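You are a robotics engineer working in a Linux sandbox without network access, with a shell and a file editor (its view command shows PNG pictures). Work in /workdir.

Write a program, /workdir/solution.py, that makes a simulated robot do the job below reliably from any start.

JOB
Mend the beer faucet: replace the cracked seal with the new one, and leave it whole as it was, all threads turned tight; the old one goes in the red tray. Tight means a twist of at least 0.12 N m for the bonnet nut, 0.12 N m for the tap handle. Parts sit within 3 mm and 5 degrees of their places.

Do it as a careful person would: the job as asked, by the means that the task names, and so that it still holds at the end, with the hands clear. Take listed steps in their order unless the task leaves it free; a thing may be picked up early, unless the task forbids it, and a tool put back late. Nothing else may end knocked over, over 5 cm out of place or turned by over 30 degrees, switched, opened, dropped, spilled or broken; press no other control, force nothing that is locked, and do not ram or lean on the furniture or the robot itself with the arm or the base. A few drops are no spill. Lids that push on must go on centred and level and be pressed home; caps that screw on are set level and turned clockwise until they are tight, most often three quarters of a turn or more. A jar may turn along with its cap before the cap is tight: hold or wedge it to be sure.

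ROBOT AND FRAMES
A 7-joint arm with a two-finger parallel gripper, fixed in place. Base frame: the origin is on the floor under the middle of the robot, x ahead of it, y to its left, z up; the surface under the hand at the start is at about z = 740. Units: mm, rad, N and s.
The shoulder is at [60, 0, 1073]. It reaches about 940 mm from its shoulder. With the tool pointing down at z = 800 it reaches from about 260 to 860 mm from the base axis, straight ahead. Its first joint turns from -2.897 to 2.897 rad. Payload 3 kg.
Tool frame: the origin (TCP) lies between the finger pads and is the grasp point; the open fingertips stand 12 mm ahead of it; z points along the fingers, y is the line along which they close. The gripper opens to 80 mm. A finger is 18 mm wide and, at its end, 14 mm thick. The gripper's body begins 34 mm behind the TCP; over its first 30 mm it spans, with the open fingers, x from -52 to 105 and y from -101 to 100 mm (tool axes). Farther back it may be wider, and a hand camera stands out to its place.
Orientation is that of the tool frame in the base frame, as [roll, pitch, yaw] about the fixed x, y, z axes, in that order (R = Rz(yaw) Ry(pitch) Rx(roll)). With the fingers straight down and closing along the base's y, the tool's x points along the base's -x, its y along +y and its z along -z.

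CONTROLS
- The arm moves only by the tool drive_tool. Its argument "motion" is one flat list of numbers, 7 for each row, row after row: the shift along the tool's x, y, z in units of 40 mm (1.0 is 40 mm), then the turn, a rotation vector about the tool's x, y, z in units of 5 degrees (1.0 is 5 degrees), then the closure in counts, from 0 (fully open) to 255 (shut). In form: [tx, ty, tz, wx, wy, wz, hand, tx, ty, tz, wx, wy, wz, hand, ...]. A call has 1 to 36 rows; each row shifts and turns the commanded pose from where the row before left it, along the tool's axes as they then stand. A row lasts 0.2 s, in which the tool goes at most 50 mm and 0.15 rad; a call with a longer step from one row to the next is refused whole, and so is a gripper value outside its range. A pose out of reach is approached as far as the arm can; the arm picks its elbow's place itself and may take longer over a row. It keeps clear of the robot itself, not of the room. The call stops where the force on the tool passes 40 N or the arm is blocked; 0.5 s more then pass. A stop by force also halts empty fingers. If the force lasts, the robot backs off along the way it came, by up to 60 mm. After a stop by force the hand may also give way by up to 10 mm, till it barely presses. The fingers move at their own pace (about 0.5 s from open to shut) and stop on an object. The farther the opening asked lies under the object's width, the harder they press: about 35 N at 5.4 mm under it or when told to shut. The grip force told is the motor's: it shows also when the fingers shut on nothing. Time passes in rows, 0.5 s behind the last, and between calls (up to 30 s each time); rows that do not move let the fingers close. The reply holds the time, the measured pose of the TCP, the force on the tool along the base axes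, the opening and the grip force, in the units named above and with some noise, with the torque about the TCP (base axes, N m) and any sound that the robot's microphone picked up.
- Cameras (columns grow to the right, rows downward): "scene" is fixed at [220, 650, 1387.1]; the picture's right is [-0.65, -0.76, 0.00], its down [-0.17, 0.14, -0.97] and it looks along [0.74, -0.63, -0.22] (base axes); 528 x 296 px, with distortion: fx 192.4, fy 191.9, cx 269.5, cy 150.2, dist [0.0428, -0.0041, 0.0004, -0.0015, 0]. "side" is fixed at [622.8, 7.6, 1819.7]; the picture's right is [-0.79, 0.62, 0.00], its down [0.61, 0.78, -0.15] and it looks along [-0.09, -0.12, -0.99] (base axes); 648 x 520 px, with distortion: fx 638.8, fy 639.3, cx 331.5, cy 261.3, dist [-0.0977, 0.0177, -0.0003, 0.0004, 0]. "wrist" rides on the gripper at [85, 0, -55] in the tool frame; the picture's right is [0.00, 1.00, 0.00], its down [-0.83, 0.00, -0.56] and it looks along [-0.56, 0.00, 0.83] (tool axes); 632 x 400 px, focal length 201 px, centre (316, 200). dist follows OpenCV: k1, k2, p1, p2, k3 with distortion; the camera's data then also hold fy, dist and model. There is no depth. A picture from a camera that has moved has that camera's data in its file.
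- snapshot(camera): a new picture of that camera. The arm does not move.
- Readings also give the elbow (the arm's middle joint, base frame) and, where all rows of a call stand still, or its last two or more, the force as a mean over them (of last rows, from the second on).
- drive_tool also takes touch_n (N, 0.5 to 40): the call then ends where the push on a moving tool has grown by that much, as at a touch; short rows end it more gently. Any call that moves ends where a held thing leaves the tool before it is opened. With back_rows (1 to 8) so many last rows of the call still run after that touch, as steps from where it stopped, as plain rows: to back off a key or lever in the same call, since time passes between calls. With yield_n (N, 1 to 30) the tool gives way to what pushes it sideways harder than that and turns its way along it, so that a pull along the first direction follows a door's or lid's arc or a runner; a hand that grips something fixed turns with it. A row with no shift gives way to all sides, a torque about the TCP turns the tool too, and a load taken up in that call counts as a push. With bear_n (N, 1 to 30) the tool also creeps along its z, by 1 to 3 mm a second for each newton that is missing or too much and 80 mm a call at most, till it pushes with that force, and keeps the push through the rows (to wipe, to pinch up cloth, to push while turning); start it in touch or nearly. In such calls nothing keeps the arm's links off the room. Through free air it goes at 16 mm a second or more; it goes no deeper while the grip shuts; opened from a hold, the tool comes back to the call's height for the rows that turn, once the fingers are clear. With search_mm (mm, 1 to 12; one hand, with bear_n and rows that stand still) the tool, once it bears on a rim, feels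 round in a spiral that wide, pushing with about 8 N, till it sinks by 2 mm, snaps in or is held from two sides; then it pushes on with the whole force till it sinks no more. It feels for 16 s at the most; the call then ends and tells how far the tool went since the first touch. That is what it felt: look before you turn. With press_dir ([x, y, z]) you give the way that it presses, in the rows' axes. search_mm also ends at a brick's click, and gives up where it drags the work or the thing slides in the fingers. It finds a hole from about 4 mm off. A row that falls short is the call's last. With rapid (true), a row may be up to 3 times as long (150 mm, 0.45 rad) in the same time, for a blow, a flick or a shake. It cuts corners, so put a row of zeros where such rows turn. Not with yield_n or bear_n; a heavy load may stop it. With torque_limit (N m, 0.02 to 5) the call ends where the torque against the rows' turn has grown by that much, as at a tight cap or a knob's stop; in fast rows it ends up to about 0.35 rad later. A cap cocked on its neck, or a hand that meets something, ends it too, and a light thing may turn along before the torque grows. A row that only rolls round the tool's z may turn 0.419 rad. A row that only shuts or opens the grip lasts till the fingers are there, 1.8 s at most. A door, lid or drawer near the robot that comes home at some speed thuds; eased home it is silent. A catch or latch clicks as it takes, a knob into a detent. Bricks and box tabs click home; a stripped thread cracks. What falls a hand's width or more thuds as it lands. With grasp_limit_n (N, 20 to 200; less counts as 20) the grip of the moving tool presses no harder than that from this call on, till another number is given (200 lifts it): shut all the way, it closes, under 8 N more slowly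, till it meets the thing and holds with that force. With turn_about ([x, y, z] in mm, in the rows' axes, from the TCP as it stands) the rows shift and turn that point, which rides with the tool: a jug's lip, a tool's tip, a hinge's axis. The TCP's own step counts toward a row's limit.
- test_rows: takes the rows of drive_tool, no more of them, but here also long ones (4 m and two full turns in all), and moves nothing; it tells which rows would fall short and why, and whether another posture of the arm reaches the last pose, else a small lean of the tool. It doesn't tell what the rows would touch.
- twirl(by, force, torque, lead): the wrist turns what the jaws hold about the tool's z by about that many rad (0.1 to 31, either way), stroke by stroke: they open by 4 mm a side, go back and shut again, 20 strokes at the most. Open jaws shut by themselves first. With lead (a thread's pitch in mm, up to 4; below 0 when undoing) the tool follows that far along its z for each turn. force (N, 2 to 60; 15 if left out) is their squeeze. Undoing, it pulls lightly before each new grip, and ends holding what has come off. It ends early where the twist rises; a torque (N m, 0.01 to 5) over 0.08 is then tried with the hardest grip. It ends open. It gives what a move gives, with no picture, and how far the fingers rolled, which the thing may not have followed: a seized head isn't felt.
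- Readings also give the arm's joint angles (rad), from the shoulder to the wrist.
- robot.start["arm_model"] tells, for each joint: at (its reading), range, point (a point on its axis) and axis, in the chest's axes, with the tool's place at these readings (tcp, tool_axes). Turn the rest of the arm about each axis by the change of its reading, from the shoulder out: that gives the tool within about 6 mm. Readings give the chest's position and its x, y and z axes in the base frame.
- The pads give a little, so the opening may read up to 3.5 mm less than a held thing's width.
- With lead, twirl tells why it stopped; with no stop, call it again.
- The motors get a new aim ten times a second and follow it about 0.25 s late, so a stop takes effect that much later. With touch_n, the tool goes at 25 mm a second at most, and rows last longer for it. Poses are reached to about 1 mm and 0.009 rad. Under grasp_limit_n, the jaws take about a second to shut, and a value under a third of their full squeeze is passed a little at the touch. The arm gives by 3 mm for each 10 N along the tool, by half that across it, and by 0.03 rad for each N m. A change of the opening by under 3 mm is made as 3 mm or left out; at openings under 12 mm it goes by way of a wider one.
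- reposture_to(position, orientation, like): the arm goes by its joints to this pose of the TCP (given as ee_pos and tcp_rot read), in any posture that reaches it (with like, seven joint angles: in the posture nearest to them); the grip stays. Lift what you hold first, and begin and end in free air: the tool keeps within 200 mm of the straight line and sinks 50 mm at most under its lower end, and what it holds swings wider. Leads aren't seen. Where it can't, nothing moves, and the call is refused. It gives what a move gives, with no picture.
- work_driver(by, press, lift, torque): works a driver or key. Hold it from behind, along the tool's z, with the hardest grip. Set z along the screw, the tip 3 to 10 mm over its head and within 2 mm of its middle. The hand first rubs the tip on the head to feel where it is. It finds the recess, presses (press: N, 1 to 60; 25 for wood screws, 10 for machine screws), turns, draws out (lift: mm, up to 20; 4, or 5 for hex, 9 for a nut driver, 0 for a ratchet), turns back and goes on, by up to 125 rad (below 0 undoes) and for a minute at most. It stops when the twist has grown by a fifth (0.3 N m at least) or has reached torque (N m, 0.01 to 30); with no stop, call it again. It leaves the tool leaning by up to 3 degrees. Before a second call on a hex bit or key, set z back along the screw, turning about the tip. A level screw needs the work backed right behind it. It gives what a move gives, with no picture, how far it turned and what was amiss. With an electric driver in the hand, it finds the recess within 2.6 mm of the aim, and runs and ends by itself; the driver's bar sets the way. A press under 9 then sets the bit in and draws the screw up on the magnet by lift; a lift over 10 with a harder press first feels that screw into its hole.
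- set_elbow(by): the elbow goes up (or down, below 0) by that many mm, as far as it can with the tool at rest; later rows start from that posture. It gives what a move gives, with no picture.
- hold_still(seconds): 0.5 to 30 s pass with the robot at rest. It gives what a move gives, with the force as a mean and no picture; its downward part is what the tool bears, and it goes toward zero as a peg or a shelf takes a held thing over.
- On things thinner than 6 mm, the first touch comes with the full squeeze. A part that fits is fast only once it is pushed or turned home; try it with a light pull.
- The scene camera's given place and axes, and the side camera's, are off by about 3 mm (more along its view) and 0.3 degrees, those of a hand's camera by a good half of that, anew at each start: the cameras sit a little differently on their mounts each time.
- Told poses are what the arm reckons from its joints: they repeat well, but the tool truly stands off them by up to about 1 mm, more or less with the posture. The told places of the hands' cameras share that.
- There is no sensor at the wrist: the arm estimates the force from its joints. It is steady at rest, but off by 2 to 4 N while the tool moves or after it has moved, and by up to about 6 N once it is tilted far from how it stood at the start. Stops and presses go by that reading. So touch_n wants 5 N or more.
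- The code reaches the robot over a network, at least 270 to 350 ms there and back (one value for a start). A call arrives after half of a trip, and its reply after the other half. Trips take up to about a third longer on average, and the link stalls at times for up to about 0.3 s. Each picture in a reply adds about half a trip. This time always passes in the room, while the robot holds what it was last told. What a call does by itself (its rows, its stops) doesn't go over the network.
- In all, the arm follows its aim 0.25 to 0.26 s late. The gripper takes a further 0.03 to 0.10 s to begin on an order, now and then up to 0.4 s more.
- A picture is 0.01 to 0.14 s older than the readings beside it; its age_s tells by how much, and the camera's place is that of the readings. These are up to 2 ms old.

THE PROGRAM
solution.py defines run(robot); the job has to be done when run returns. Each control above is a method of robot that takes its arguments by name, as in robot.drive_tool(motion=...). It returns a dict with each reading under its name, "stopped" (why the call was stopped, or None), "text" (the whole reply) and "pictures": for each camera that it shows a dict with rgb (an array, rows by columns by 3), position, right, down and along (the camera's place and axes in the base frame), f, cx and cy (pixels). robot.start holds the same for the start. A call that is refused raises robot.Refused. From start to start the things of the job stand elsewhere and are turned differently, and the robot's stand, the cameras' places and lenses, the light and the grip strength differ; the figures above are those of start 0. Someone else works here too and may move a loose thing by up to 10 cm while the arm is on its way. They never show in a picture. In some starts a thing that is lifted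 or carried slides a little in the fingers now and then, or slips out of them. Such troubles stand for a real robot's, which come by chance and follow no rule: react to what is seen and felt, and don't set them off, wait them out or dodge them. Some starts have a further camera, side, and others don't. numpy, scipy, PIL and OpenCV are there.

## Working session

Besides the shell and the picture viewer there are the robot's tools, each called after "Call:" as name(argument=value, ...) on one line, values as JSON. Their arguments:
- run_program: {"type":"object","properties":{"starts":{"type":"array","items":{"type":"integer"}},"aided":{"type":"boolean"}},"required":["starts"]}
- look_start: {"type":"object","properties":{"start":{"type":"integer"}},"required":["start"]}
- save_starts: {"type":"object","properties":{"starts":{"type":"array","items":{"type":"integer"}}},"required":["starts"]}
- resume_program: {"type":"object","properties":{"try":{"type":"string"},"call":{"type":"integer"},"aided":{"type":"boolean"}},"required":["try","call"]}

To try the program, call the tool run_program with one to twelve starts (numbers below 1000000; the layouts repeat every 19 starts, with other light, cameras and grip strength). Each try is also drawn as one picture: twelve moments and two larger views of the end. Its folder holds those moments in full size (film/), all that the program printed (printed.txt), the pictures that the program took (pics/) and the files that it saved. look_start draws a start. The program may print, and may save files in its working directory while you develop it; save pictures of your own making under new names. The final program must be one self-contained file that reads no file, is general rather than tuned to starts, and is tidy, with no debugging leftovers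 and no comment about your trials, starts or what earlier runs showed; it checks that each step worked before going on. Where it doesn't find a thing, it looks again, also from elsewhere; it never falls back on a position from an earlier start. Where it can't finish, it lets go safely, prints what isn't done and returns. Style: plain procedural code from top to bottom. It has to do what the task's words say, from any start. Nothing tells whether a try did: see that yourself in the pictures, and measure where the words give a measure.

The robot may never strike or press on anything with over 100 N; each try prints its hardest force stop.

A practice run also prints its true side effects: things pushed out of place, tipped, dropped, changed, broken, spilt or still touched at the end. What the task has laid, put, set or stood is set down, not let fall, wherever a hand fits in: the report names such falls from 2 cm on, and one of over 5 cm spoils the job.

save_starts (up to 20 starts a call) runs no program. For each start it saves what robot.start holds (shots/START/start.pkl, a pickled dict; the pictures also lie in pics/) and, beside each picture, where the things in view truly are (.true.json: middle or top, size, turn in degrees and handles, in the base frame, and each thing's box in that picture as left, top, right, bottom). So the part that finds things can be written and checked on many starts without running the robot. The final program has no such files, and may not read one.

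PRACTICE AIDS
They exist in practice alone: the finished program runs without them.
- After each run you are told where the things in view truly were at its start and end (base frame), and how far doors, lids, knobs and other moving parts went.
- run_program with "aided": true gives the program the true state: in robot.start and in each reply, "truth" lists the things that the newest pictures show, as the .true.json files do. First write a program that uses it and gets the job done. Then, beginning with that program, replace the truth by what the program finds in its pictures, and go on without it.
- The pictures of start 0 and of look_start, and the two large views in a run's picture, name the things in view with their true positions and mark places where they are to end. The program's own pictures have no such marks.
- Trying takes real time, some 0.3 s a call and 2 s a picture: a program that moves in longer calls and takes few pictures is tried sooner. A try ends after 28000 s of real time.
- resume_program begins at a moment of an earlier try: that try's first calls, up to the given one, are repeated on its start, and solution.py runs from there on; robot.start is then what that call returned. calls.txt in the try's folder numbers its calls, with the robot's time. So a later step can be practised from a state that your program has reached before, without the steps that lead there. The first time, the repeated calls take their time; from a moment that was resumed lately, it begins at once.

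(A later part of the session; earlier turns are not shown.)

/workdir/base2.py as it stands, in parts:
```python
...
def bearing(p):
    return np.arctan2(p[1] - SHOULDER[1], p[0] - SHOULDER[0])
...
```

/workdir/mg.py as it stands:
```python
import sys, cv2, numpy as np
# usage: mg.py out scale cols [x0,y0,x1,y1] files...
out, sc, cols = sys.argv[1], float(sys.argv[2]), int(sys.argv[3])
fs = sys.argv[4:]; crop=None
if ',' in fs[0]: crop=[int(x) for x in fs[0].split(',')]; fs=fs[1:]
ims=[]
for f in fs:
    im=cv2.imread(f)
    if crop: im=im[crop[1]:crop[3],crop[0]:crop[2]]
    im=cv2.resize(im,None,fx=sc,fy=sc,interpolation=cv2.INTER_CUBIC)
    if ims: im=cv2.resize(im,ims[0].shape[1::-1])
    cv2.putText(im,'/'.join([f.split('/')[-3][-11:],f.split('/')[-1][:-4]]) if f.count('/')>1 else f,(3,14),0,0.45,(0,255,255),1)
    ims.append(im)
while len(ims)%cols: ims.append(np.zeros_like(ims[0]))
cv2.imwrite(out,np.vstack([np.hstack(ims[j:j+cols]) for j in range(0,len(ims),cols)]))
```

Call:
run_program(starts=[3,112], aided=true)

```text
start 3: the program ran to its end; ended at 6 s after 18 calls; force stops 0; side effects: none; picture: runs/019_start3/film.png
truly, at the start (base frame, mm): new seal middle [48.0, 604.0, 744.0], turned -143.0 degrees; bonnet nut middle [173.0, 612.0, 857.0], turned -45.0 degrees; tap handle middle [173.0, 612.0, 923.0], turned -45.0 degrees; faucet scrap top [304.0, 424.0, 744.0], turned -45.0 degrees
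truly, at the end (base frame, mm): new seal middle [48.0, 604.0, 744.0], turned -143.0 degrees; bonnet nut middle [173.0, 612.0, 857.0], turned -45.0 degrees; tap handle middle [173.0, 612.0, 923.0], turned -45.0 degrees; faucet scrap top [304.0, 424.0, 744.0], turned -45.0 degrees
5, 26, 27, 28, 29, 30 (row 8: the arm would meet the robot's  
2.6 120 1350 0 would fall short: row 7, 8, 9, 10, 11, 12, 13, 14, 15, 16, 17, 18, 19, 20, 21, 22, 23, 24, 25, 26, 27, 28, 29, 30 (row 7: the arm would meet the robot 
2.6 200 1350 0 would fall short: row 8, 9, 10, 11, 12, 13, 14, 15, 16, 17, 18, 19, 20, 21, 22, 23, 24, 25, 26, 27, 28, 29, 30 (row 8: the arm would meet the robot's  
2.6 120 1450 0 would fall short: row 7, 8, 9, 10, 11, 12, 13, 14, 15, 16, 17, 18, 19, 20, 21, 22, 23, 24, 25, 26, 27, 28, 29, 30 (row 7: the arm would meet the robot 
2.6 200 1450 0 would fall short: row 8, 9, 10, 11, 12, 13, 14, 15, 16, 17, 18, 19, 20, 21, 22, 23, 24, 25, 26, 27, 28, 29, 30 (row 8: the arm would meet the robot's  
2.6 300 1750 1.57 would fall short: row 7, 8, 9, 10, 11, 12, 13, 14, 15, 16, 17, 18, 19, 20, 21, 22, 23, 24, 25, 26, 27, 28, 29, 30 (row 7: the arm would meet the robot 
2.6 250 1850 2.2 would fall short: row 7, 8, 9, 10, 11, 12, 13, 14, 15, 16, 17, 18, 19, 20, 21, 22, 23, 24, 25, 26, 27, 28, 29, 30 (row 7: the arm would meet the robot 
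2.6 150 1950 2.9 would fall short: row 7, 8, 9, 10, 11, 12, 13, 14, 15, 16, 17, 18, 19, 20, 21, 22, 23, 24, 25, 26, 27, 28, 29, 30 (row 7: the arm would meet the robot 
2.95 120 1250 0 would fall short: row 11, 12, 13, 14, 15, 16, 17, 18, 19, 20, 21, 22, 23, 24, 25, 26, 27, 28, 29, 30 (row 11: the arm would meet the robot's body; sho 
2.95 200 1250 0 would fall short: row 12, 13, 14, 15, 16, 17, 18, 19, 20, 21, 22, 23, 24, 25, 26, 27, 28, 29, 30 (row 12: the arm would meet the robot's body; short b 
2.95 120 1350 0 would fall short: row 11, 12, 13, 14, 15, 16, 17, 18, 19, 20, 21, 22, 23, 24, 25, 26, 27, 28, 29, 30 (row 11: the arm would meet the robot's body; sho 
2.95 200 1350 0 would fall short: row 12, 13, 14, 15, 16, 17, 18, 19, 20, 21, 22, 23, 24, 25, 26, 27, 28, 29, 30 (row 12: the arm would meet the robot's body; short b 
2.95 120 1450 0 would fall short: row 11, 12, 13, 14, 15, 16, 17, 18, 19, 20, 21, 22, 23, 24, 25, 26, 27, 28, 29, 30 (row 11: the arm would meet the robot's body; sho 
2.95 200 1450 0 would fall short: row 12, 13, 14, 15, 16, 17, 18, 19, 20, 21, 22, 23, 24, 25, 26, 27, 28, 29, 30 (row 12: the arm would meet the robot's body; short b 
2.95 300 1750 1.57 every row is in reach 
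2.95 250 1850 2.2 every row is in reach 
2.95 150 1950 2.9 would fall short: row 10, 11, 12, 13, 14, 15, 16, 17, 18, 19, 20, 21, 22, 23, 24, 25, 26, 27, 28, 29, 30 (row 10: the arm would meet the robot's body;

start 112: the program ran to its end; ended at 8 s after 18 calls; force stops 0; side effects: none; picture: runs/019_start112/film.png
truly, at the start (base frame, mm): new seal middle [38.0, 649.0, 750.0], turned 151.0 degrees; bonnet nut middle [279.0, 647.0, 857.0], turned -45.0 degrees; tap handle middle [279.0, 647.0, 923.0], turned -45.0 degrees; faucet scrap top [410.0, 460.0, 744.0], turned -45.0 degrees
truly, at the end (base frame, mm): new seal middle [38.0, 649.0, 750.0], turned 151.0 degrees; bonnet nut middle [279.0, 647.0, 857.0], turned -45.0 degrees; tap handle middle [279.0, 647.0, 923.0], turned -45.0 degrees; faucet scrap top [410.0, 460.0, 744.0], turned -45.0 degrees
ort: row 8, 9, 10, 11, 12, 13, 14, 15, 16, 17, 18, 19, 20, 21, 22, 23, 24, 25, 26, 27, 28, 29, 30 (row 8: the arm would meet the robot's  
2.6 120 1450 0 would fall short: row 7, 8, 9, 10, 11, 12, 13, 14, 15, 16, 17, 18, 19, 20, 21, 22, 23, 24, 25, 26, 27, 28, 29, 30 (row 7: the arm would meet the robot 
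2.6 200 1450 0 would fall short: row 8, 9, 10, 11, 12, 13, 14, 15, 16, 17, 18, 19, 20, 21, 22, 23, 24, 25, 26, 27, 28, 29, 30 (row 8: the arm would meet the robot's  
2.6 300 1750 1.57 would fall short: row 7, 8, 9, 10, 11, 12, 13, 14, 15, 16, 17, 18, 19, 20, 21, 22, 23, 24, 25, 26, 27, 28, 29, 30 (row 7: the arm would meet the robot 
2.6 250 1850 2.2 would fall short: row 7, 8, 9, 10, 11, 12, 13, 14, 15, 16, 17, 18, 19, 20, 21, 22, 23, 24, 25, 26, 27, 28, 29, 30 (row 7: the arm would meet the robot 
2.6 150 1950 2.9 would fall short: row 7, 8, 9, 10, 11, 12, 13, 14, 15, 16, 17, 18, 19, 20, 21, 22, 23, 24, 25, 26, 27, 28, 29, 30 (row 7: the arm would meet the robot 
2.95 120 1250 0 would fall short: row 2, 3, 4, 5, 6, 7, 8, 9, 10, 11, 12, 13, 14, 15, 16, 17, 18, 19, 20, 21, 22, 23, 24, 25, 26, 27, 28, 29, 30 (row 2: the arm would 
2.95 200 1250 0 would fall short: row 2, 3, 4, 5, 6, 7, 8, 9, 10, 11, 12, 13, 14, 15, 16, 17, 18, 19, 20, 21, 22, 23, 24, 25, 26, 27, 28, 29, 30 (row 2: the arm would 
2.95 120 1350 0 would fall short: row 2, 3, 4, 5, 6, 7, 8, 9, 10, 11, 12, 13, 14, 15, 16, 17, 18, 19, 20, 21, 22, 23, 24, 25, 26, 27, 28, 29, 30 (row 2: the arm would 
2.95 200 1350 0 would fall short: row 2, 3, 4, 5, 6, 7, 8, 9, 10, 11, 12, 13, 14, 15, 16, 17, 18, 19, 20, 21, 22, 23, 24, 25, 26, 27, 28, 29, 30 (row 2: the arm would 
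2.95 120 1450 0 would fall short: row 2, 3, 4, 5, 6, 7, 8, 9, 10, 11, 12, 13, 14, 15, 16, 17, 18, 19, 20, 21, 22, 23, 24, 25, 26, 27, 28, 29, 30 (row 2: the arm would 
2.95 200 1450 0 would fall short: row 2, 3, 4, 5, 6, 7, 8, 9, 10, 11, 12, 13, 14, 15, 16, 17, 18, 19, 20, 21, 22, 23, 24, 25, 26, 27, 28, 29, 30 (row 2: the arm would 
2.95 300 1750 1.57 would fall short: row 2, 3, 4, 5, 6, 7, 8, 9, 10, 11, 12, 13, 14, 15, 16, 17, 18, 19, 20, 21, 22, 23, 24, 25, 26, 27, 28, 29, 30 (row 2: the arm would 
2.95 250 1850 2.2 would fall short: row 2, 3, 4, 5, 6, 7, 8, 9, 10, 11, 12, 13, 14, 15, 16, 17, 18, 19, 20, 21, 22, 23, 24, 25, 26, 27, 28, 29, 30 (row 2: the arm would 
2.95 150 1950 2.9 would fall short: row 2, 3, 4, 5, 6, 7, 8, 9, 10, 11, 12, 13, 14, 15, 16, 17, 18, 19, 20, 21, 22, 23, 24, 25, 26, 27, 28, 29, 30 (row 2: the arm would
```

Call:
save_starts(starts=[1901,1902,1903,1904,1906,1907,1909,1910,1914,1917,1920,1921,1922,1923,1925,1926,1928,1929,1933,1936])

```text
shots/1901: start.pkl, pics/000_scene.true.json, pics/000_wrist.true.json, pics/000_side.true.json
shots/1902: start.pkl, pics/000_scene.true.json, pics/000_wrist.true.json, pics/000_side.true.json
shots/1903: start.pkl, pics/000_scene.true.json, pics/000_wrist.true.json, pics/000_side.true.json
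shots/1904: start.pkl, pics/000_scene.true.json, pics/000_wrist.true.json, pics/000_side.true.json
shots/1906: start.pkl, pics/000_scene.true.json, pics/000_wrist.true.json, pics/000_side.true.json
shots/1907: start.pkl, pics/000_scene.true.json, pics/000_wrist.true.json, pics/000_side.true.json
shots/1909: start.pkl, pics/000_scene.true.json, pics/000_wrist.true.json, pics/000_side.true.json
shots/1910: start.pkl, pics/000_scene.true.json, pics/000_wrist.true.json, pics/000_side.true.json
shots/1914: start.pkl, pics/000_scene.true.json, pics/000_wrist.true.json, pics/000_side.true.json
shots/1917: start.pkl, pics/000_scene.true.json, pics/000_wrist.true.json, pics/000_side.true.json
shots/1920: start.pkl, pics/000_scene.true.json, pics/000_wrist.true.json, pics/000_side.true.json
shots/1921: start.pkl, pics/000_scene.true.json, pics/000_wrist.true.json, pics/000_side.true.json
shots/1922: start.pkl, pics/000_scene.true.json, pics/000_wrist.true.json, pics/000_side.true.json
shots/1923: start.pkl, pics/000_scene.true.json, pics/000_wrist.true.json, pics/000_side.true.json
shots/1925: start.pkl, pics/000_scene.true.json, pics/000_wrist.true.json, pics/000_side.true.json
shots/1926: start.pkl, pics/000_scene.true.json, pics/000_wrist.true.json, pics/000_side.true.json
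shots/1928: start.pkl, pics/000_scene.true.json, pics/000_wrist.true.json, pics/000_side.true.json
shots/1929: start.pkl, pics/000_scene.true.json, pics/000_wrist.true.json, pics/000_side.true.json
shots/1933: start.pkl, pics/000_scene.true.json, pics/000_wrist.true.json, pics/000_side.true.json
shots/1936: start.pkl, pics/000_scene.true.json, pics/000_wrist.true.json, pics/000_side.true.json
```

Call:
save_starts(starts=[1939,1940,1941,1942,1944,1945,1947,1948,1952,1955,1958,1959,1960,1961,1963,1964,1966,1967,1971,1974])

```text
shots/1939: start.pkl, pics/000_scene.true.json, pics/000_wrist.true.json, pics/000_side.true.json
shots/1940: start.pkl, pics/000_scene.true.json, pics/000_wrist.true.json, pics/000_side.true.json
shots/1941: start.pkl, pics/000_scene.true.json, pics/000_wrist.true.json, pics/000_side.true.json
shots/1942: start.pkl, pics/000_scene.true.json, pics/000_wrist.true.json, pics/000_side.true.json
shots/1944: start.pkl, pics/000_scene.true.json, pics/000_wrist.true.json, pics/000_side.true.json
shots/1945: start.pkl, pics/000_scene.true.json, pics/000_wrist.true.json, pics/000_side.true.json
shots/1947: start.pkl, pics/000_scene.true.json, pics/000_wrist.true.json, pics/000_side.true.json
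shots/1948: start.pkl, pics/000_scene.true.json, pics/000_wrist.true.json, pics/000_side.true.json
shots/1952: start.pkl, pics/000_scene.true.json, pics/000_wrist.true.json, pics/000_side.true.json
shots/1955: start.pkl, pics/000_scene.true.json, pics/000_wrist.true.json, pics/000_side.true.json
shots/1958: start.pkl, pics/000_scene.true.json, pics/000_wrist.true.json, pics/000_side.true.json
shots/1959: start.pkl, pics/000_scene.true.json, pics/000_wrist.true.json, pics/000_side.true.json
shots/1960: start.pkl, pics/000_scene.true.json, pics/000_wrist.true.json, pics/000_side.true.json
shots/1961: start.pkl, pics/000_scene.true.json, pics/000_wrist.true.json, pics/000_side.true.json
shots/1963: start.pkl, pics/000_scene.true.json, pics/000_wrist.true.json, pics/000_side.true.json
shots/1964: start.pkl, pics/000_scene.true.json, pics/000_wrist.true.json, pics/000_side.true.json
shots/1966: start.pkl, pics/000_scene.true.json, pics/000_wrist.true.json, pics/000_side.true.json
shots/1967: start.pkl, pics/000_scene.true.json, pics/000_wrist.true.json, pics/000_side.true.json
shots/1971: start.pkl, pics/000_scene.true.json, pics/000_wrist.true.json, pics/000_side.true.json
shots/1974: start.pkl, pics/000_scene.true.json, pics/000_wrist.true.json, pics/000_side.true.json
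```

```bash
cd /workdir; python3 - <<'E'
import pickle,glob,numpy as np
L=[]
for d in glob.glob('shots/*'):
    s=pickle.load(open(d+'/start.pkl','rb')); p=s['ee_pos']; L.append((round(np.arctan2(p[1],p[0]-60),2),int(d.split('/')[1]),p,s['joint angles'],s['elbow'],list(s['pictures'])))
L.sort(reverse=True); print(len(L))
for x in L[:16]: print(x)
print(min(x[2][2] for x in L), max(x[2][2] for x in L), L[-1][0], sum('side' not in x[-1] for x in L))
E
```

```text
78
(np.float64(2.18), 3, [-194.3, 361.4, 1153.8], [1.244, -0.55, 0.778, 2.227, 0.386, 1.344, 1.852], [-32.1, -89.9, 1373.0], ['scene', 'wrist', 'side'])
(np.float64(2.11), 1907, [-161.5, 373.3, 1250.0], [0.937, -0.668, 0.817, 1.986, 0.469, 1.641, 1.669], [-77.9, -87.1, 1356.0], ['scene', 'wrist', 'side'])
(np.float64(2.08), 1964, [-144.9, 369.4, 1172.1], [0.841, -0.836, 0.897, 2.211, 0.62, 1.543, 1.52], [-120.9, -105.9, 1323.0], ['scene', 'wrist', 'side'])
(np.float64(2.07), 112, [-150.5, 382.2, 1250.0], [0.764, -0.761, 0.871, 1.969, 0.562, 1.698, 1.555], [-112.9, -79.0, 1338.7], ['scene', 'wrist', 'side'])
(np.float64(2.06), 1903, [-135.5, 369.6, 1249.5], [0.913, -0.716, 0.777, 2.026, 0.48, 1.658, 1.597], [-85.1, -93.0, 1349.8], ['scene', 'wrist', 'side'])
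(np.float64(1.98), 1941, [-148.6, 480.8, 1202.1], [1.396, -0.145, 0.543, 1.874, 0.075, 1.391, 1.918], [22.1, 30.8, 1396.0], ['scene', 'wrist', 'side'])
(np.float64(1.94), 1906, [-114.8, 451.9, 1246.8], [1.422, -0.262, 0.443, 1.874, 0.112, 1.504, 1.845], [23.9, -4.1, 1398.2], ['scene', 'wrist', 'side'])
(np.float64(1.92), 1952, [-75.5, 371.5, 1213.0], [1.691, -0.525, 0.176, 2.218, 0.089, 1.443, 1.834], [56.0, -89.9, 1387.2], ['scene', 'wrist', 'side'])
(np.float64(1.91), 101, [-84.4, 415.1, 1223.1], [1.461, -0.408, 0.36, 2.073, 0.141, 1.454, 1.775], [25.0, -51.0, 1394.1], ['scene', 'wrist', 'side'])
(np.float64(1.87), 1948, [-75.3, 433.2, 1221.2], [1.344, -0.377, 0.436, 2.04, 0.159, 1.445, 1.733], [15.9, -38.0, 1394.0], ['scene', 'wrist', 'side'])
(np.float64(1.86), 2, [-78.4, 471.3, 1158.8], [1.36, -0.246, 0.452, 2.086, 0.112, 1.279, 1.766], [23.9, 3.1, 1397.9], ['scene', 'wrist', 'side'])
(np.float64(1.85), 105, [-64.7, 434.5, 1204.7], [1.326, -0.384, 0.436, 2.087, 0.161, 1.407, 1.707], [14.1, -39.1, 1393.9], ['scene', 'wrist', 'side'])
(np.float64(1.77), 1933, [-48.4, 525.0, 1188.1], [0.33, -0.37, 1.255, 1.854, 0.356, 1.419, 1.506], [-51.2, 45.0, 1377.0], ['scene', 'wrist', 'side'])
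(np.float64(1.76), 118, [-24.9, 447.5, 1146.6], [1.26, -0.363, 0.44, 2.22, 0.159, 1.257, 1.623], [14.0, -29.0, 1395.0], ['scene', 'wrist', 'side'])
(np.float64(1.75), 1920, [-29.0, 484.1, 1197.7], [0.88, -0.316, 0.757, 1.983, 0.218, 1.398, 1.571], [-10.0, 3.9, 1392.1], ['scene', 'wrist', 'side'])
(np.float64(1.7), 1971, [0.7, 447.0, 1248.8], [0.778, -0.482, 0.71, 1.962, 0.309, 1.555, 1.426], [-43.1, -26.0, 1382.1], ['scene', 'wrist', 'side'])
1139.2 1250.0 -0.0 0
```

```bash
cd /workdir; python3 - <<'E'
s=open('solution.py').read()
s=s[:s.index('    first = True')]+'''    rng = np.random.default_rng(1)
    b0 = bearing(bot.p)
    out = []
    r = robot.test_rows(motion=path_rows(bot, [((1.2, 500, 1190, 1.2, -0.2), 15)]))
    print("direct", r["text"][:40], list(r))
    if "every row" in r["text"]: return
    for k in range(150):
        ra, ba, za, ha = rng.choice([480, 540, 600]), rng.choice([2.2, 2.4, 2.6]), rng.choice([1250, 1400]), rng.choice([0, 1.0, 2.0])
        bb, rb, zb, lb = rng.choice([2.4, 2.6, 2.8, 3.0]), rng.choice([480, 560]), rng.choice([1400, 1550, 1700]), rng.choice([0.5, 1.0, 1.57])
        rc, zc, lc = [(300, 1750, 1.57), (250, 1850, 2.2), (380, 1800, 1.9), (450, 1800, 2.0)][rng.integers(4)]
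        pts = [((ba, ra, za, ha, 0), 5), ((bb, rb, zb, bb, lb), 7), ((bb, rc, zc, bb, lc), 6), ((1.0, rc, zc, 1.0, lc), 9), ((1.0, 500, 1190, 1.0, -0.2), 9)]
        try:
            t = robot.test_rows(motion=path_rows(bot, pts))["text"]
        except robot.Refused as e:
            t = "refused " + str(e)
        out.append([[float(x) for x in (ra, ba, za, ha, bb, rb, zb, lb, rc, zc, lc)], t[:28]])
    json.dump(out, open("routes.json", "w"))
    print(sum("every" in o[1] for o in out))
'''
open('solution.py','w').write(s)
E
```

```text
(no output)
```

Call:
run_program(starts=[3,112,1907,1964,1903,1941,1906,1952,1933,1920,1971,101])

```text
start 3: the program crashed; ended at 0 s after 0 calls; force stops 0; side effects: none; picture: runs/022_start3/film.png
truly, at the start (base frame, mm): new seal middle [48.0, 604.0, 744.0], turned -143.0 degrees; bonnet nut middle [173.0, 612.0, 857.0], turned -45.0 degrees; tap handle middle [173.0, 612.0, 923.0], turned -45.0 degrees; faucet scrap top [304.0, 424.0, 744.0], turned -45.0 degrees
truly, at the end (base frame, mm): new seal middle [48.0, 604.0, 744.0], turned -143.0 degrees; bonnet nut middle [173.0, 612.0, 857.0], turned -45.0 degrees; tap handle middle [173.0, 612.0, 923.0], turned -45.0 degrees; faucet scrap top [304.0, 424.0, 744.0], turned -45.0 degrees
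Traceback (most recent call last):
  File "solution.py", line 264, in run
    bot = SimpleNamespace(robot=robot, hand=0.0, n=0, truth={t["name"]: t for t in robot.start["truth"]}, holding=None, inhand=None)
                                                                                   ~~~~~~~~~~~^^^^^^^^^
KeyError: 'truth'

start 112: the program crashed; ended at 0 s after 0 calls; force stops 0; side effects: none; picture: runs/022_start112/film.png
truly, at the start (base frame, mm): new seal middle [38.0, 649.0, 750.0], turned 151.0 degrees; bonnet nut middle [279.0, 647.0, 857.0], turned -45.0 degrees; tap handle middle [279.0, 647.0, 923.0], turned -45.0 degrees; faucet scrap top [410.0, 460.0, 744.0], turned -45.0 degrees
truly, at the end (base frame, mm): new seal middle [38.0, 649.0, 750.0], turned 151.0 degrees; bonnet nut middle [279.0, 647.0, 857.0], turned -45.0 degrees; tap handle middle [279.0, 647.0, 923.0], turned -45.0 degrees; faucet scrap top [410.0, 460.0, 744.0], turned -45.0 degrees
Traceback (most recent call last):
  File "solution.py", line 264, in run
    bot = SimpleNamespace(robot=robot, hand=0.0, n=0, truth={t["name"]: t for t in robot.start["truth"]}, holding=None, inhand=None)
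                                                                                   ~~~~~~~~~~~^^^^^^^^^
KeyError: 'truth'

start 1907: the program crashed; ended at 0 s after 0 calls; force stops 0; side effects: none; picture: runs/022_start1907/film.png
truly, at the start (base frame, mm): new seal middle [132.0, 800.0, 750.0], turned -111.0 degrees; bonnet nut middle [244.0, 682.0, 857.0], turned -45.0 degrees; tap handle middle [244.0, 682.0, 923.0], turned -45.0 degrees; faucet scrap top [375.0, 495.0, 744.0], turned -45.0 degrees
truly, at the end (base frame, mm): new seal middle [132.0, 800.0, 750.0], turned -111.0 degrees; bonnet nut middle [244.0, 682.0, 857.0], turned -45.0 degrees; tap handle middle [244.0, 682.0, 923.0], turned -45.0 degrees; faucet scrap top [375.0, 495.0, 744.0], turned -45.0 degrees
Traceback (most recent call last):
  File "solution.py", line 264, in run
    bot = SimpleNamespace(robot=robot, hand=0.0, n=0, truth={t["name"]: t for t in robot.start["truth"]}, holding=None, inhand=None)
                                                                                   ~~~~~~~~~~~^^^^^^^^^
KeyError: 'truth'

start 1964: the program crashed; ended at 0 s after 0 calls; force stops 0; side effects: none; picture: runs/022_start1964/film.png
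truly, at the start (base frame, mm): new seal middle [132.0, 800.0, 750.0], turned -111.0 degrees; bonnet nut middle [244.0, 682.0, 857.0], turned -45.0 degrees; tap handle middle [244.0, 682.0, 923.0], turned -45.0 degrees; faucet scrap top [375.0, 495.0, 744.0], turned -45.0 degrees
truly, at the end (base frame, mm): new seal middle [132.0, 800.0, 750.0], turned -111.0 degrees; bonnet nut middle [244.0, 682.0, 857.0], turned -45.0 degrees; tap handle middle [244.0, 682.0, 923.0], turned -45.0 degrees; faucet scrap top [375.0, 495.0, 744.0], turned -45.0 degrees
Traceback (most recent call last):
  File "solution.py", line 264, in run
    bot = SimpleNamespace(robot=robot, hand=0.0, n=0, truth={t["name"]: t for t in robot.start["truth"]}, holding=None, inhand=None)
                                                                                   ~~~~~~~~~~~^^^^^^^^^
KeyError: 'truth'

start 1903: the program crashed; ended at 0 s after 0 calls; force stops 0; side effects: none; picture: runs/022_start1903/film.png
truly, at the start (base frame, mm): new seal middle [48.0, 604.0, 744.0], turned -143.0 degrees; bonnet nut middle [173.0, 612.0, 857.0], turned -45.0 degrees; tap handle middle [173.0, 612.0, 923.0], turned -45.0 degrees; faucet scrap top [304.0, 424.0, 744.0], turned -45.0 degrees
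truly, at the end (base frame, mm): new seal middle [48.0, 604.0, 744.0], turned -143.0 degrees; bonnet nut middle [173.0, 612.0, 857.0], turned -45.0 degrees; tap handle middle [173.0, 612.0, 923.0], turned -45.0 degrees; faucet scrap top [304.0, 424.0, 744.0], turned -45.0 degrees
Traceback (most recent call last):
  File "solution.py", line 264, in run
    bot = SimpleNamespace(robot=robot, hand=0.0, n=0, truth={t["name"]: t for t in robot.start["truth"]}, holding=None, inhand=None)
                                                                                   ~~~~~~~~~~~^^^^^^^^^
KeyError: 'truth'

start 1941: the program crashed; ended at 0 s after 0 calls; force stops 0; side effects: none; picture: runs/022_start1941/film.png
truly, at the start (base frame, mm): new seal middle [47.0, 604.0, 744.0], turned -143.0 degrees; bonnet nut middle [173.0, 612.0, 857.0], turned -45.0 degrees; tap handle middle [173.0, 612.0, 923.0], turned -45.0 degrees; faucet scrap top [304.0, 424.0, 744.0], turned -45.0 degrees
truly, at the end (base frame, mm): new seal middle [47.0, 604.0, 744.0], turned -143.0 degrees; bonnet nut middle [173.0, 612.0, 857.0], turned -45.0 degrees; tap handle middle [173.0, 612.0, 923.0], turned -45.0 degrees; faucet scrap top [304.0, 424.0, 744.0], turned -45.0 degrees
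Traceback (most recent call last):
  File "solution.py", line 264, in run
    bot = SimpleNamespace(robot=robot, hand=0.0, n=0, truth={t["name"]: t for t in robot.start["truth"]}, holding=None, inhand=None)
                                                                                   ~~~~~~~~~~~^^^^^^^^^
KeyError: 'truth'

start 1906: the program crashed; ended at 0 s after 0 calls; force stops 0; side effects: none; picture: runs/022_start1906/film.png
truly, at the start (base frame, mm): new seal middle [113.0, 636.0, 744.0], turned -68.0 degrees; bonnet nut middle [315.0, 682.0, 857.0], turned -45.0 degrees; tap handle middle [315.0, 682.0, 923.0], turned -45.0 degrees; faucet scrap top [445.0, 495.0, 744.0], turned -45.0 degrees
truly, at the end (base frame, mm): new seal middle [113.0, 636.0, 744.0], turned -68.0 degrees; bonnet nut middle [315.0, 682.0, 857.0], turned -45.0 degrees; tap handle middle [315.0, 682.0, 923.0], turned -45.0 degrees; faucet scrap top [445.0, 495.0, 744.0], turned -45.0 degrees
Traceback (most recent call last):
  File "solution.py", line 264, in run
    bot = SimpleNamespace(robot=robot, hand=0.0, n=0, truth={t["name"]: t for t in robot.start["truth"]}, holding=None, inhand=None)
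                                                                                   ~~~~~~~~~~~^^^^^^^^^
KeyError: 'truth'

start 1952: the program crashed; ended at 0 s after 0 calls; force stops 0; side effects: none; picture: runs/022_start1952/film.png
truly, at the start (base frame, mm): new seal middle [190.0, 659.0, 744.0], turned 115.0 degrees; bonnet nut middle [315.0, 682.0, 857.0], turned -45.0 degrees; tap handle middle [315.0, 682.0, 923.0], turned -45.0 degrees; faucet scrap top [445.0, 495.0, 744.0], turned -45.0 degrees
truly, at the end (base frame, mm): new seal middle [190.0, 659.0, 744.0], turned 115.0 degrees; bonnet nut middle [315.0, 682.0, 857.0], turned -45.0 degrees; tap handle middle [315.0, 682.0, 923.0], turned -45.0 degrees; faucet scrap top [445.0, 495.0, 744.0], turned -45.0 degrees
Traceback (most recent call last):
  File "solution.py", line 264, in run
    bot = SimpleNamespace(robot=robot, hand=0.0, n=0, truth={t["name"]: t for t in robot.start["truth"]}, holding=None, inhand=None)
                                                                                   ~~~~~~~~~~~^^^^^^^^^
KeyError: 'truth'

start 1933: the program crashed; ended at 0 s after 0 calls; force stops 0; side effects: none; picture: runs/022_start1933/film.png
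truly, at the start (base frame, mm): new seal middle [190.0, 659.0, 744.0], turned 115.0 degrees; bonnet nut middle [315.0, 682.0, 857.0], turned -45.0 degrees; tap handle middle [315.0, 682.0, 923.0], turned -45.0 degrees; faucet scrap top [445.0, 495.0, 744.0], turned -45.0 degrees
truly, at the end (base frame, mm): new seal middle [190.0, 659.0, 744.0], turned 115.0 degrees; bonnet nut middle [315.0, 682.0, 857.0], turned -45.0 degrees; tap handle middle [315.0, 682.0, 923.0], turned -45.0 degrees; faucet scrap top [445.0, 495.0, 744.0], turned -45.0 degrees
Traceback (most recent call last):
  File "solution.py", line 264, in run
    bot = SimpleNamespace(robot=robot, hand=0.0, n=0, truth={t["name"]: t for t in robot.start["truth"]}, holding=None, inhand=None)
                                                                                   ~~~~~~~~~~~^^^^^^^^^
KeyError: 'truth'

start 1920: the program crashed; ended at 0 s after 0 calls; force stops 0; side effects: none; picture: runs/022_start1920/film.png
truly, at the start (base frame, mm): new seal middle [128.0, 461.0, 744.0], turned 71.0 degrees; bonnet nut middle [208.0, 576.0, 857.0], turned -45.0 degrees; tap handle middle [208.0, 576.0, 923.0], turned -45.0 degrees; faucet scrap top [339.0, 389.0, 744.0], turned -45.0 degrees
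truly, at the end (base frame, mm): new seal middle [128.0, 461.0, 744.0], turned 71.0 degrees; bonnet nut middle [208.0, 576.0, 857.0], turned -45.0 degrees; tap handle middle [208.0, 576.0, 923.0], turned -45.0 degrees; faucet scrap top [339.0, 389.0, 744.0], turned -45.0 degrees
Traceback (most recent call last):
  File "solution.py", line 264, in run
    bot = SimpleNamespace(robot=robot, hand=0.0, n=0, truth={t["name"]: t for t in robot.start["truth"]}, holding=None, inhand=None)
                                                                                   ~~~~~~~~~~~^^^^^^^^^
KeyError: 'truth'

start 1971: the program crashed; ended at 0 s after 0 calls; force stops 0; side effects: none; picture: runs/022_start1971/film.png
truly, at the start (base frame, mm): new seal middle [190.0, 659.0, 744.0], turned 115.0 degrees; bonnet nut middle [315.0, 682.0, 857.0], turned -45.0 degrees; tap handle middle [315.0, 682.0, 923.0], turned -45.0 degrees; faucet scrap top [445.0, 495.0, 744.0], turned -45.0 degrees
truly, at the end (base frame, mm): new seal middle [190.0, 659.0, 744.0], turned 115.0 degrees; bonnet nut middle [315.0, 682.0, 857.0], turned -45.0 degrees; tap handle middle [315.0, 682.0, 923.0], turned -45.0 degrees; faucet scrap top [445.0, 495.0, 744.0], turned -45.0 degrees
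Traceback (most recent call last):
  File "solution.py", line 264, in run
    bot = SimpleNamespace(robot=robot, hand=0.0, n=0, truth={t["name"]: t for t in robot.start["truth"]}, holding=None, inhand=None)
                                                                                   ~~~~~~~~~~~^^^^^^^^^
KeyError: 'truth'

start 101: the program crashed; ended at 0 s after 0 calls; force stops 0; side effects: none; picture: runs/022_start101/film.png
truly, at the start (base frame, mm): new seal middle [113.0, 636.0, 744.0], turned -68.0 degrees; bonnet nut middle [315.0, 682.0, 857.0], turned -45.0 degrees; tap handle middle [315.0, 682.0, 923.0], turned -45.0 degrees; faucet scrap top [445.0, 495.0, 744.0], turned -45.0 degrees
truly, at the end (base frame, mm): new seal middle [113.0, 636.0, 744.0], turned -68.0 degrees; bonnet nut middle [315.0, 682.0, 857.0], turned -45.0 degrees; tap handle middle [315.0, 682.0, 923.0], turned -45.0 degrees; faucet scrap top [445.0, 495.0, 744.0], turned -45.0 degrees
Traceback (most recent call last):
  File "solution.py", line 264, in run
    bot = SimpleNamespace(robot=robot, hand=0.0, n=0, truth={t["name"]: t for t in robot.start["truth"]}, holding=None, inhand=None)
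                                                                                   ~~~~~~~~~~~^^^^^^^^^
KeyError: 'truth'
```

Call:
run_program(starts=[3,112,1907,1964,1903,1941,1906,1933,1920], aided=true)

```text
start 3: the program ran to its end; ended at 47 s after 151 calls; force stops 0; side effects: none; picture: runs/023_start3/film.png
truly, at the start (base frame, mm): new seal middle [48.0, 604.0, 744.0], turned -143.0 degrees; bonnet nut middle [173.0, 612.0, 857.0], turned -45.0 degrees; tap handle middle [173.0, 612.0, 923.0], turned -45.0 degrees; faucet scrap top [304.0, 424.0, 744.0], turned -45.0 degrees
truly, at the end (base frame, mm): new seal middle [48.0, 604.0, 744.0], turned -143.0 degrees; bonnet nut middle [173.0, 612.0, 857.0], turned -45.0 degrees; tap handle middle [173.0, 612.0, 923.0], turned -45.0 degrees; faucet scrap top [304.0, 424.0, 744.0], turned -45.0 degrees
direct would fall short: row 5, 6, 7, 8, 9, 10, ['stopped', 'text', 'would fall short', 'truth', 'pictures']
7

start 112: the program ran to its end; ended at 62 s after 151 calls; force stops 0; side effects: none; picture: runs/023_start112/film.png
truly, at the start (base frame, mm): new seal middle [38.0, 649.0, 750.0], turned 151.0 degrees; bonnet nut middle [279.0, 647.0, 857.0], turned -45.0 degrees; tap handle middle [279.0, 647.0, 923.0], turned -45.0 degrees; faucet scrap top [410.0, 460.0, 744.0], turned -45.0 degrees
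truly, at the end (base frame, mm): new seal middle [38.0, 649.0, 750.0], turned 151.0 degrees; bonnet nut middle [279.0, 647.0, 857.0], turned -45.0 degrees; tap handle middle [279.0, 647.0, 923.0], turned -45.0 degrees; faucet scrap top [410.0, 460.0, 744.0], turned -45.0 degrees
direct would fall short: row 3, 4, 5, 6, 7, 8,  ['stopped', 'text', 'would fall short', 'truth', 'pictures']
7

start 1907: the program ran to its end; ended at 43 s after 151 calls; force stops 0; side effects: none; picture: runs/023_start1907/film.png
truly, at the start (base frame, mm): new seal middle [132.0, 800.0, 750.0], turned -111.0 degrees; bonnet nut middle [244.0, 682.0, 857.0], turned -45.0 degrees; tap handle middle [244.0, 682.0, 923.0], turned -45.0 degrees; faucet scrap top [375.0, 495.0, 744.0], turned -45.0 degrees
truly, at the end (base frame, mm): new seal middle [132.0, 800.0, 750.0], turned -111.0 degrees; bonnet nut middle [244.0, 682.0, 857.0], turned -45.0 degrees; tap handle middle [244.0, 682.0, 923.0], turned -45.0 degrees; faucet scrap top [375.0, 495.0, 744.0], turned -45.0 degrees
direct would fall short: row 4, 5, 6, 7, 8, 9,  ['stopped', 'text', 'would fall short', 'truth', 'pictures']
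8

start 1964: the program ran to its end; ended at 46 s after 151 calls; force stops 0; side effects: none; picture: runs/023_start1964/film.png
truly, at the start (base frame, mm): new seal middle [132.0, 800.0, 750.0], turned -111.0 degrees; bonnet nut middle [244.0, 682.0, 857.0], turned -45.0 degrees; tap handle middle [244.0, 682.0, 923.0], turned -45.0 degrees; faucet scrap top [375.0, 495.0, 744.0], turned -45.0 degrees
truly, at the end (base frame, mm): new seal middle [132.0, 800.0, 750.0], turned -111.0 degrees; bonnet nut middle [244.0, 682.0, 857.0], turned -45.0 degrees; tap handle middle [244.0, 682.0, 923.0], turned -45.0 degrees; faucet scrap top [375.0, 495.0, 744.0], turned -45.0 degrees
direct would fall short: row 3, 5, 6, 7, 8, 9,  ['stopped', 'text', 'would fall short', 'truth', 'pictures']
8

start 1903: the program ran to its end; ended at 55 s after 151 calls; force stops 0; side effects: none; picture: runs/023_start1903/film.png
truly, at the start (base frame, mm): new seal middle [48.0, 604.0, 744.0], turned -143.0 degrees; bonnet nut middle [173.0, 612.0, 857.0], turned -45.0 degrees; tap handle middle [173.0, 612.0, 923.0], turned -45.0 degrees; faucet scrap top [304.0, 424.0, 744.0], turned -45.0 degrees
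truly, at the end (base frame, mm): new seal middle [48.0, 604.0, 744.0], turned -143.0 degrees; bonnet nut middle [173.0, 612.0, 857.0], turned -45.0 degrees; tap handle middle [173.0, 612.0, 923.0], turned -45.0 degrees; faucet scrap top [304.0, 424.0, 744.0], turned -45.0 degrees
direct would fall short: row 3, 4, 5, 6, 7, 8,  ['stopped', 'text', 'would fall short', 'truth', 'pictures']
10

start 1941: the program ran to its end; ended at 0 s after 1 calls; force stops 0; side effects: none; picture: runs/023_start1941/film.png
truly, at the start (base frame, mm): new seal middle [47.0, 604.0, 744.0], turned -143.0 degrees; bonnet nut middle [173.0, 612.0, 857.0], turned -45.0 degrees; tap handle middle [173.0, 612.0, 923.0], turned -45.0 degrees; faucet scrap top [304.0, 424.0, 744.0], turned -45.0 degrees
truly, at the end (base frame, mm): new seal middle [47.0, 604.0, 744.0], turned -143.0 degrees; bonnet nut middle [173.0, 612.0, 857.0], turned -45.0 degrees; tap handle middle [173.0, 612.0, 923.0], turned -45.0 degrees; faucet scrap top [304.0, 424.0, 744.0], turned -45.0 degrees
direct every row is in reach ['stopped', 'text', 'every row is in reach', 'truth', 'pictures']

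start 1906: the program ran to its end; ended at 0 s after 1 calls; force stops 0; side effects: none; picture: runs/023_start1906/film.png
truly, at the start (base frame, mm): new seal middle [113.0, 636.0, 744.0], turned -68.0 degrees; bonnet nut middle [315.0, 682.0, 857.0], turned -45.0 degrees; tap handle middle [315.0, 682.0, 923.0], turned -45.0 degrees; faucet scrap top [445.0, 495.0, 744.0], turned -45.0 degrees
truly, at the end (base frame, mm): new seal middle [113.0, 636.0, 744.0], turned -68.0 degrees; bonnet nut middle [315.0, 682.0, 857.0], turned -45.0 degrees; tap handle middle [315.0, 682.0, 923.0], turned -45.0 degrees; faucet scrap top [445.0, 495.0, 744.0], turned -45.0 degrees
direct every row is in reach ['stopped', 'text', 'every row is in reach', 'truth', 'pictures']

start 1933: the program ran to its end; ended at 0 s after 1 calls; force stops 0; side effects: none; picture: runs/023_start1933/film.png
truly, at the start (base frame, mm): new seal middle [190.0, 659.0, 744.0], turned 115.0 degrees; bonnet nut middle [315.0, 682.0, 857.0], turned -45.0 degrees; tap handle middle [315.0, 682.0, 923.0], turned -45.0 degrees; faucet scrap top [445.0, 495.0, 744.0], turned -45.0 degrees
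truly, at the end (base frame, mm): new seal middle [190.0, 659.0, 744.0], turned 115.0 degrees; bonnet nut middle [315.0, 682.0, 857.0], turned -45.0 degrees; tap handle middle [315.0, 682.0, 923.0], turned -45.0 degrees; faucet scrap top [445.0, 495.0, 744.0], turned -45.0 degrees
direct every row is in reach ['stopped', 'text', 'every row is in reach', 'truth', 'pictures']

start 1920: the program ran to its end; ended at 0 s after 1 calls; force stops 0; side effects: none; picture: runs/023_start1920/film.png
truly, at the start (base frame, mm): new seal middle [128.0, 461.0, 744.0], turned 71.0 degrees; bonnet nut middle [208.0, 576.0, 857.0], turned -45.0 degrees; tap handle middle [208.0, 576.0, 923.0], turned -45.0 degrees; faucet scrap top [339.0, 389.0, 744.0], turned -45.0 degrees
truly, at the end (base frame, mm): new seal middle [128.0, 461.0, 744.0], turned 71.0 degrees; bonnet nut middle [208.0, 576.0, 857.0], turned -45.0 degrees; tap handle middle [208.0, 576.0, 923.0], turned -45.0 degrees; faucet scrap top [339.0, 389.0, 744.0], turned -45.0 degrees
direct every row is in reach ['stopped', 'text', 'every row is in reach', 'truth', 'pictures']
```

```bash
cd /workdir; python3 - <<'E'
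import json
R={s:json.load(open(f'runs/023_start{s}/routes.json')) for s in (3,112,1907,1964,1903)}
print('ra, ba, za, ha, bb, rb, zb, lb, rc, zc, lc')
for k in range(150):
    ok=['every' in R[s][k][1] for s in R]
    if any(ok): print(R[3][k][0],[R[s][k][1][21:25] if not o else 'OK' for s,o in zip(R,ok)])
E
```

```text
ra, ba, za, ha, bb, rb, zb, lb, rc, zc, lc
[480.0, 2.6, 1250.0, 0.0, 3.0, 480.0, 1550.0, 1.0, 380.0, 1800.0, 1.9] ['OK', ' 2, ', ' 1, ', 'OK', ' 21,']
[480.0, 2.6, 1250.0, 2.0, 3.0, 480.0, 1550.0, 0.5, 380.0, 1800.0, 1.9] ['OK', ' 2, ', ' 1, ', 'OK', ' 21,']
[540.0, 2.6, 1250.0, 0.0, 3.0, 480.0, 1550.0, 1.57, 250.0, 1850.0, 2.2] ['OK', 'OK', 'OK', 'OK', 'OK']
[540.0, 2.2, 1250.0, 0.0, 2.6, 560.0, 1700.0, 1.57, 250.0, 1850.0, 2.2] [' 30 ', 'OK', 'OK', 'OK', 'OK']
[480.0, 2.2, 1250.0, 1.0, 3.0, 560.0, 1700.0, 1.57, 250.0, 1850.0, 2.2] [' 6, ', ' 6, ', 'OK', ' 6, ', 'OK']
[540.0, 2.4, 1250.0, 2.0, 3.0, 480.0, 1550.0, 1.57, 300.0, 1750.0, 1.57] [' 8, ', ' 8, ', 'OK', ' 8, ', 'OK']
[540.0, 2.4, 1250.0, 2.0, 3.0, 560.0, 1550.0, 1.0, 250.0, 1850.0, 2.2] ['OK', 'OK', 'OK', 'OK', 'OK']
[600.0, 2.6, 1250.0, 1.0, 2.8, 480.0, 1550.0, 1.0, 250.0, 1850.0, 2.2] [' 12,', 'OK', 'OK', ' 12,', 'OK']
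[540.0, 2.4, 1250.0, 2.0, 3.0, 560.0, 1700.0, 1.57, 300.0, 1750.0, 1.57] ['OK', 'OK', 'OK', 'OK', 'OK']
[480.0, 2.4, 1250.0, 1.0, 2.8, 480.0, 1700.0, 1.57, 300.0, 1750.0, 1.57] [' 7, ', ' 3, ', ' 8, ', ' 7, ', 'OK']
[540.0, 2.2, 1250.0, 0.0, 2.6, 480.0, 1550.0, 0.5, 300.0, 1750.0, 1.57] [' 9, ', ' 10,', ' 12,', ' 12,', 'OK']
[600.0, 2.4, 1250.0, 2.0, 2.8, 480.0, 1700.0, 1.0, 300.0, 1750.0, 1.57] ['OK', 'OK', 'OK', 'OK', 'OK']
[600.0, 2.6, 1250.0, 1.0, 2.8, 560.0, 1550.0, 1.0, 380.0, 1800.0, 1.9] ['OK', 'OK', ' 21,', 'OK', ' 20,']
```

```bash
cd /workdir; cat > data.py <<'E'
import json, glob, numpy as np, cv2, pickle
def load(run):
    fs=sorted(glob.glob(f'{run}/pics/*_wrist.png'))[1:]
    L=[json.loads(l) for l in open(f'{run}/log.jsonl')]
    for e,f in zip(L,fs):
        e['file']=f; e['p']=np.array(e['p']); e['R']=np.array(e['R']); e['t']={t['name']:t for t in e.get('truth') or []}
    return L
def pic(e):
    j=json.load(open(e['file'][:-4]+'.json'))
    d={k:(np.array(v) if isinstance(v,list) else v) for k,v in j.items()}
    d['rgb']=cv2.imread(e['file'])[...,::-1].copy(); return d
RUNS=[r for r in sorted(glob.glob('runs/016_start2*'))]
E
python3 - <<'E'
from data import *
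L=load(RUNS[0]); print(json.load(open(L[0]['file'][:-4]+'.json')))
def proj(p,P):
    d=P-p['position']; return np.stack([d@p['right'],d@p['down']],-1)/(d@p['along'])[...,None]*p['f']+[p['cx']-.5,p['cy']-.5]
rows={}
for d in sorted(glob.glob('shots/*')):
    s=pickle.load(open(d+'/start.pkl','rb')); p=s['pictures']['wrist']
    t={x['name']:x for x in json.load(open(d+'/pics/000_side.true.json'))['things']}
    c=np.array(t['bonnet nut']['centre'])*[1,1,0]; a=np.radians(t['bonnet nut']['yaw']+90); f=np.array([np.cos(a),np.sin(a),0]); l=np.array([-f[1],f[0],0])
    pts={'table1':c-170*f+30*l+[0,0,740],'table2':c-170*f-200*l+[0,0,740],'seal':np.array(t['new seal']['centre'])+[5,0,4],'tray':np.array(t['faucet scrap']['top']),'handle':c+[0,0,935]}
    if 'bar mat' in t: pts['mat']=np.array(t['bar mat']['centre'])
    for k,P in pts.items():
        u,v=np.round(proj(p,P)).astype(int)
        if 3<u<628 and 3<v<250:
            n=0 if k=='seal' else 1
            rows.setdefault(k,[]).append(np.median(p['rgb'][v-n:v+n+1,u-n:u+n+1].reshape(-1,3),0))
    rows.setdefault('finger',[]).append(np.median(p['rgb'][385:395,100:500].reshape(-1,3),0))
for k,v in rows.items():
    v=np.array(v); hsv=cv2.cvtColor((v[None]/255).astype(np.float32),cv2.COLOR_RGB2HSV)[0]
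    print(k,len(v),*[f"{n} {np.round(np.percentile(hsv[:,i],[0,5,50,95,100]),2)}" for i,n in enumerate('HSV')])
E
f=""; for s in 200 201 205 209; do g=($(ls runs/016_start$s/pics/*wrist.png)); f="$f ${g[1]} ${g[2]} ${g[3]} ${g[4]}"; done; python3 mg.py v/a.png 0.75 4 $f
```

```text
{'position': [254.1, 358.5, 1261.0], 'right': [-0.878, 0.4788, -0.0026], 'down': [0.4405, 0.8099, 0.3874], 'along': [0.1876, 0.3389, -0.922], 'f': 201.4, 'cx': 316.0, 'cy': 200.0, 'age_s': 0.068}
table1 59 H [37.78 39.29 42.41 50.25 61.94] S [0.32 0.35 0.46 0.52 0.56] V [0.3  0.36 0.48 0.59 0.62]
table2 76 H [37.5  39.62 43.42 50.17 58.24] S [0.31 0.34 0.44 0.5  0.51] V [0.37 0.43 0.55 0.67 0.71]
seal 61 H [202.5  206.75 211.65 217.74 221.33] S [0.46 0.5  0.7  1.   1.  ] V [0.18 0.25 0.51 0.82 0.95]
tray 68 H [2.26 4.25 6.37 8.21 8.77] S [0.57 0.58 0.69 0.81 0.83] V [0.56 0.67 0.8  0.92 1.  ]
handle 53 H [  0.   0.  30. 264. 300.] S [0.   0.   0.33 0.85 1.  ] V [0.   0.01 0.01 0.03 0.08]
finger 78 H [  0.    8.5 180.  240.  270. ] S [0.   0.01 0.06 0.14 0.22] V [0.27 0.29 0.38 0.56 0.66]
```

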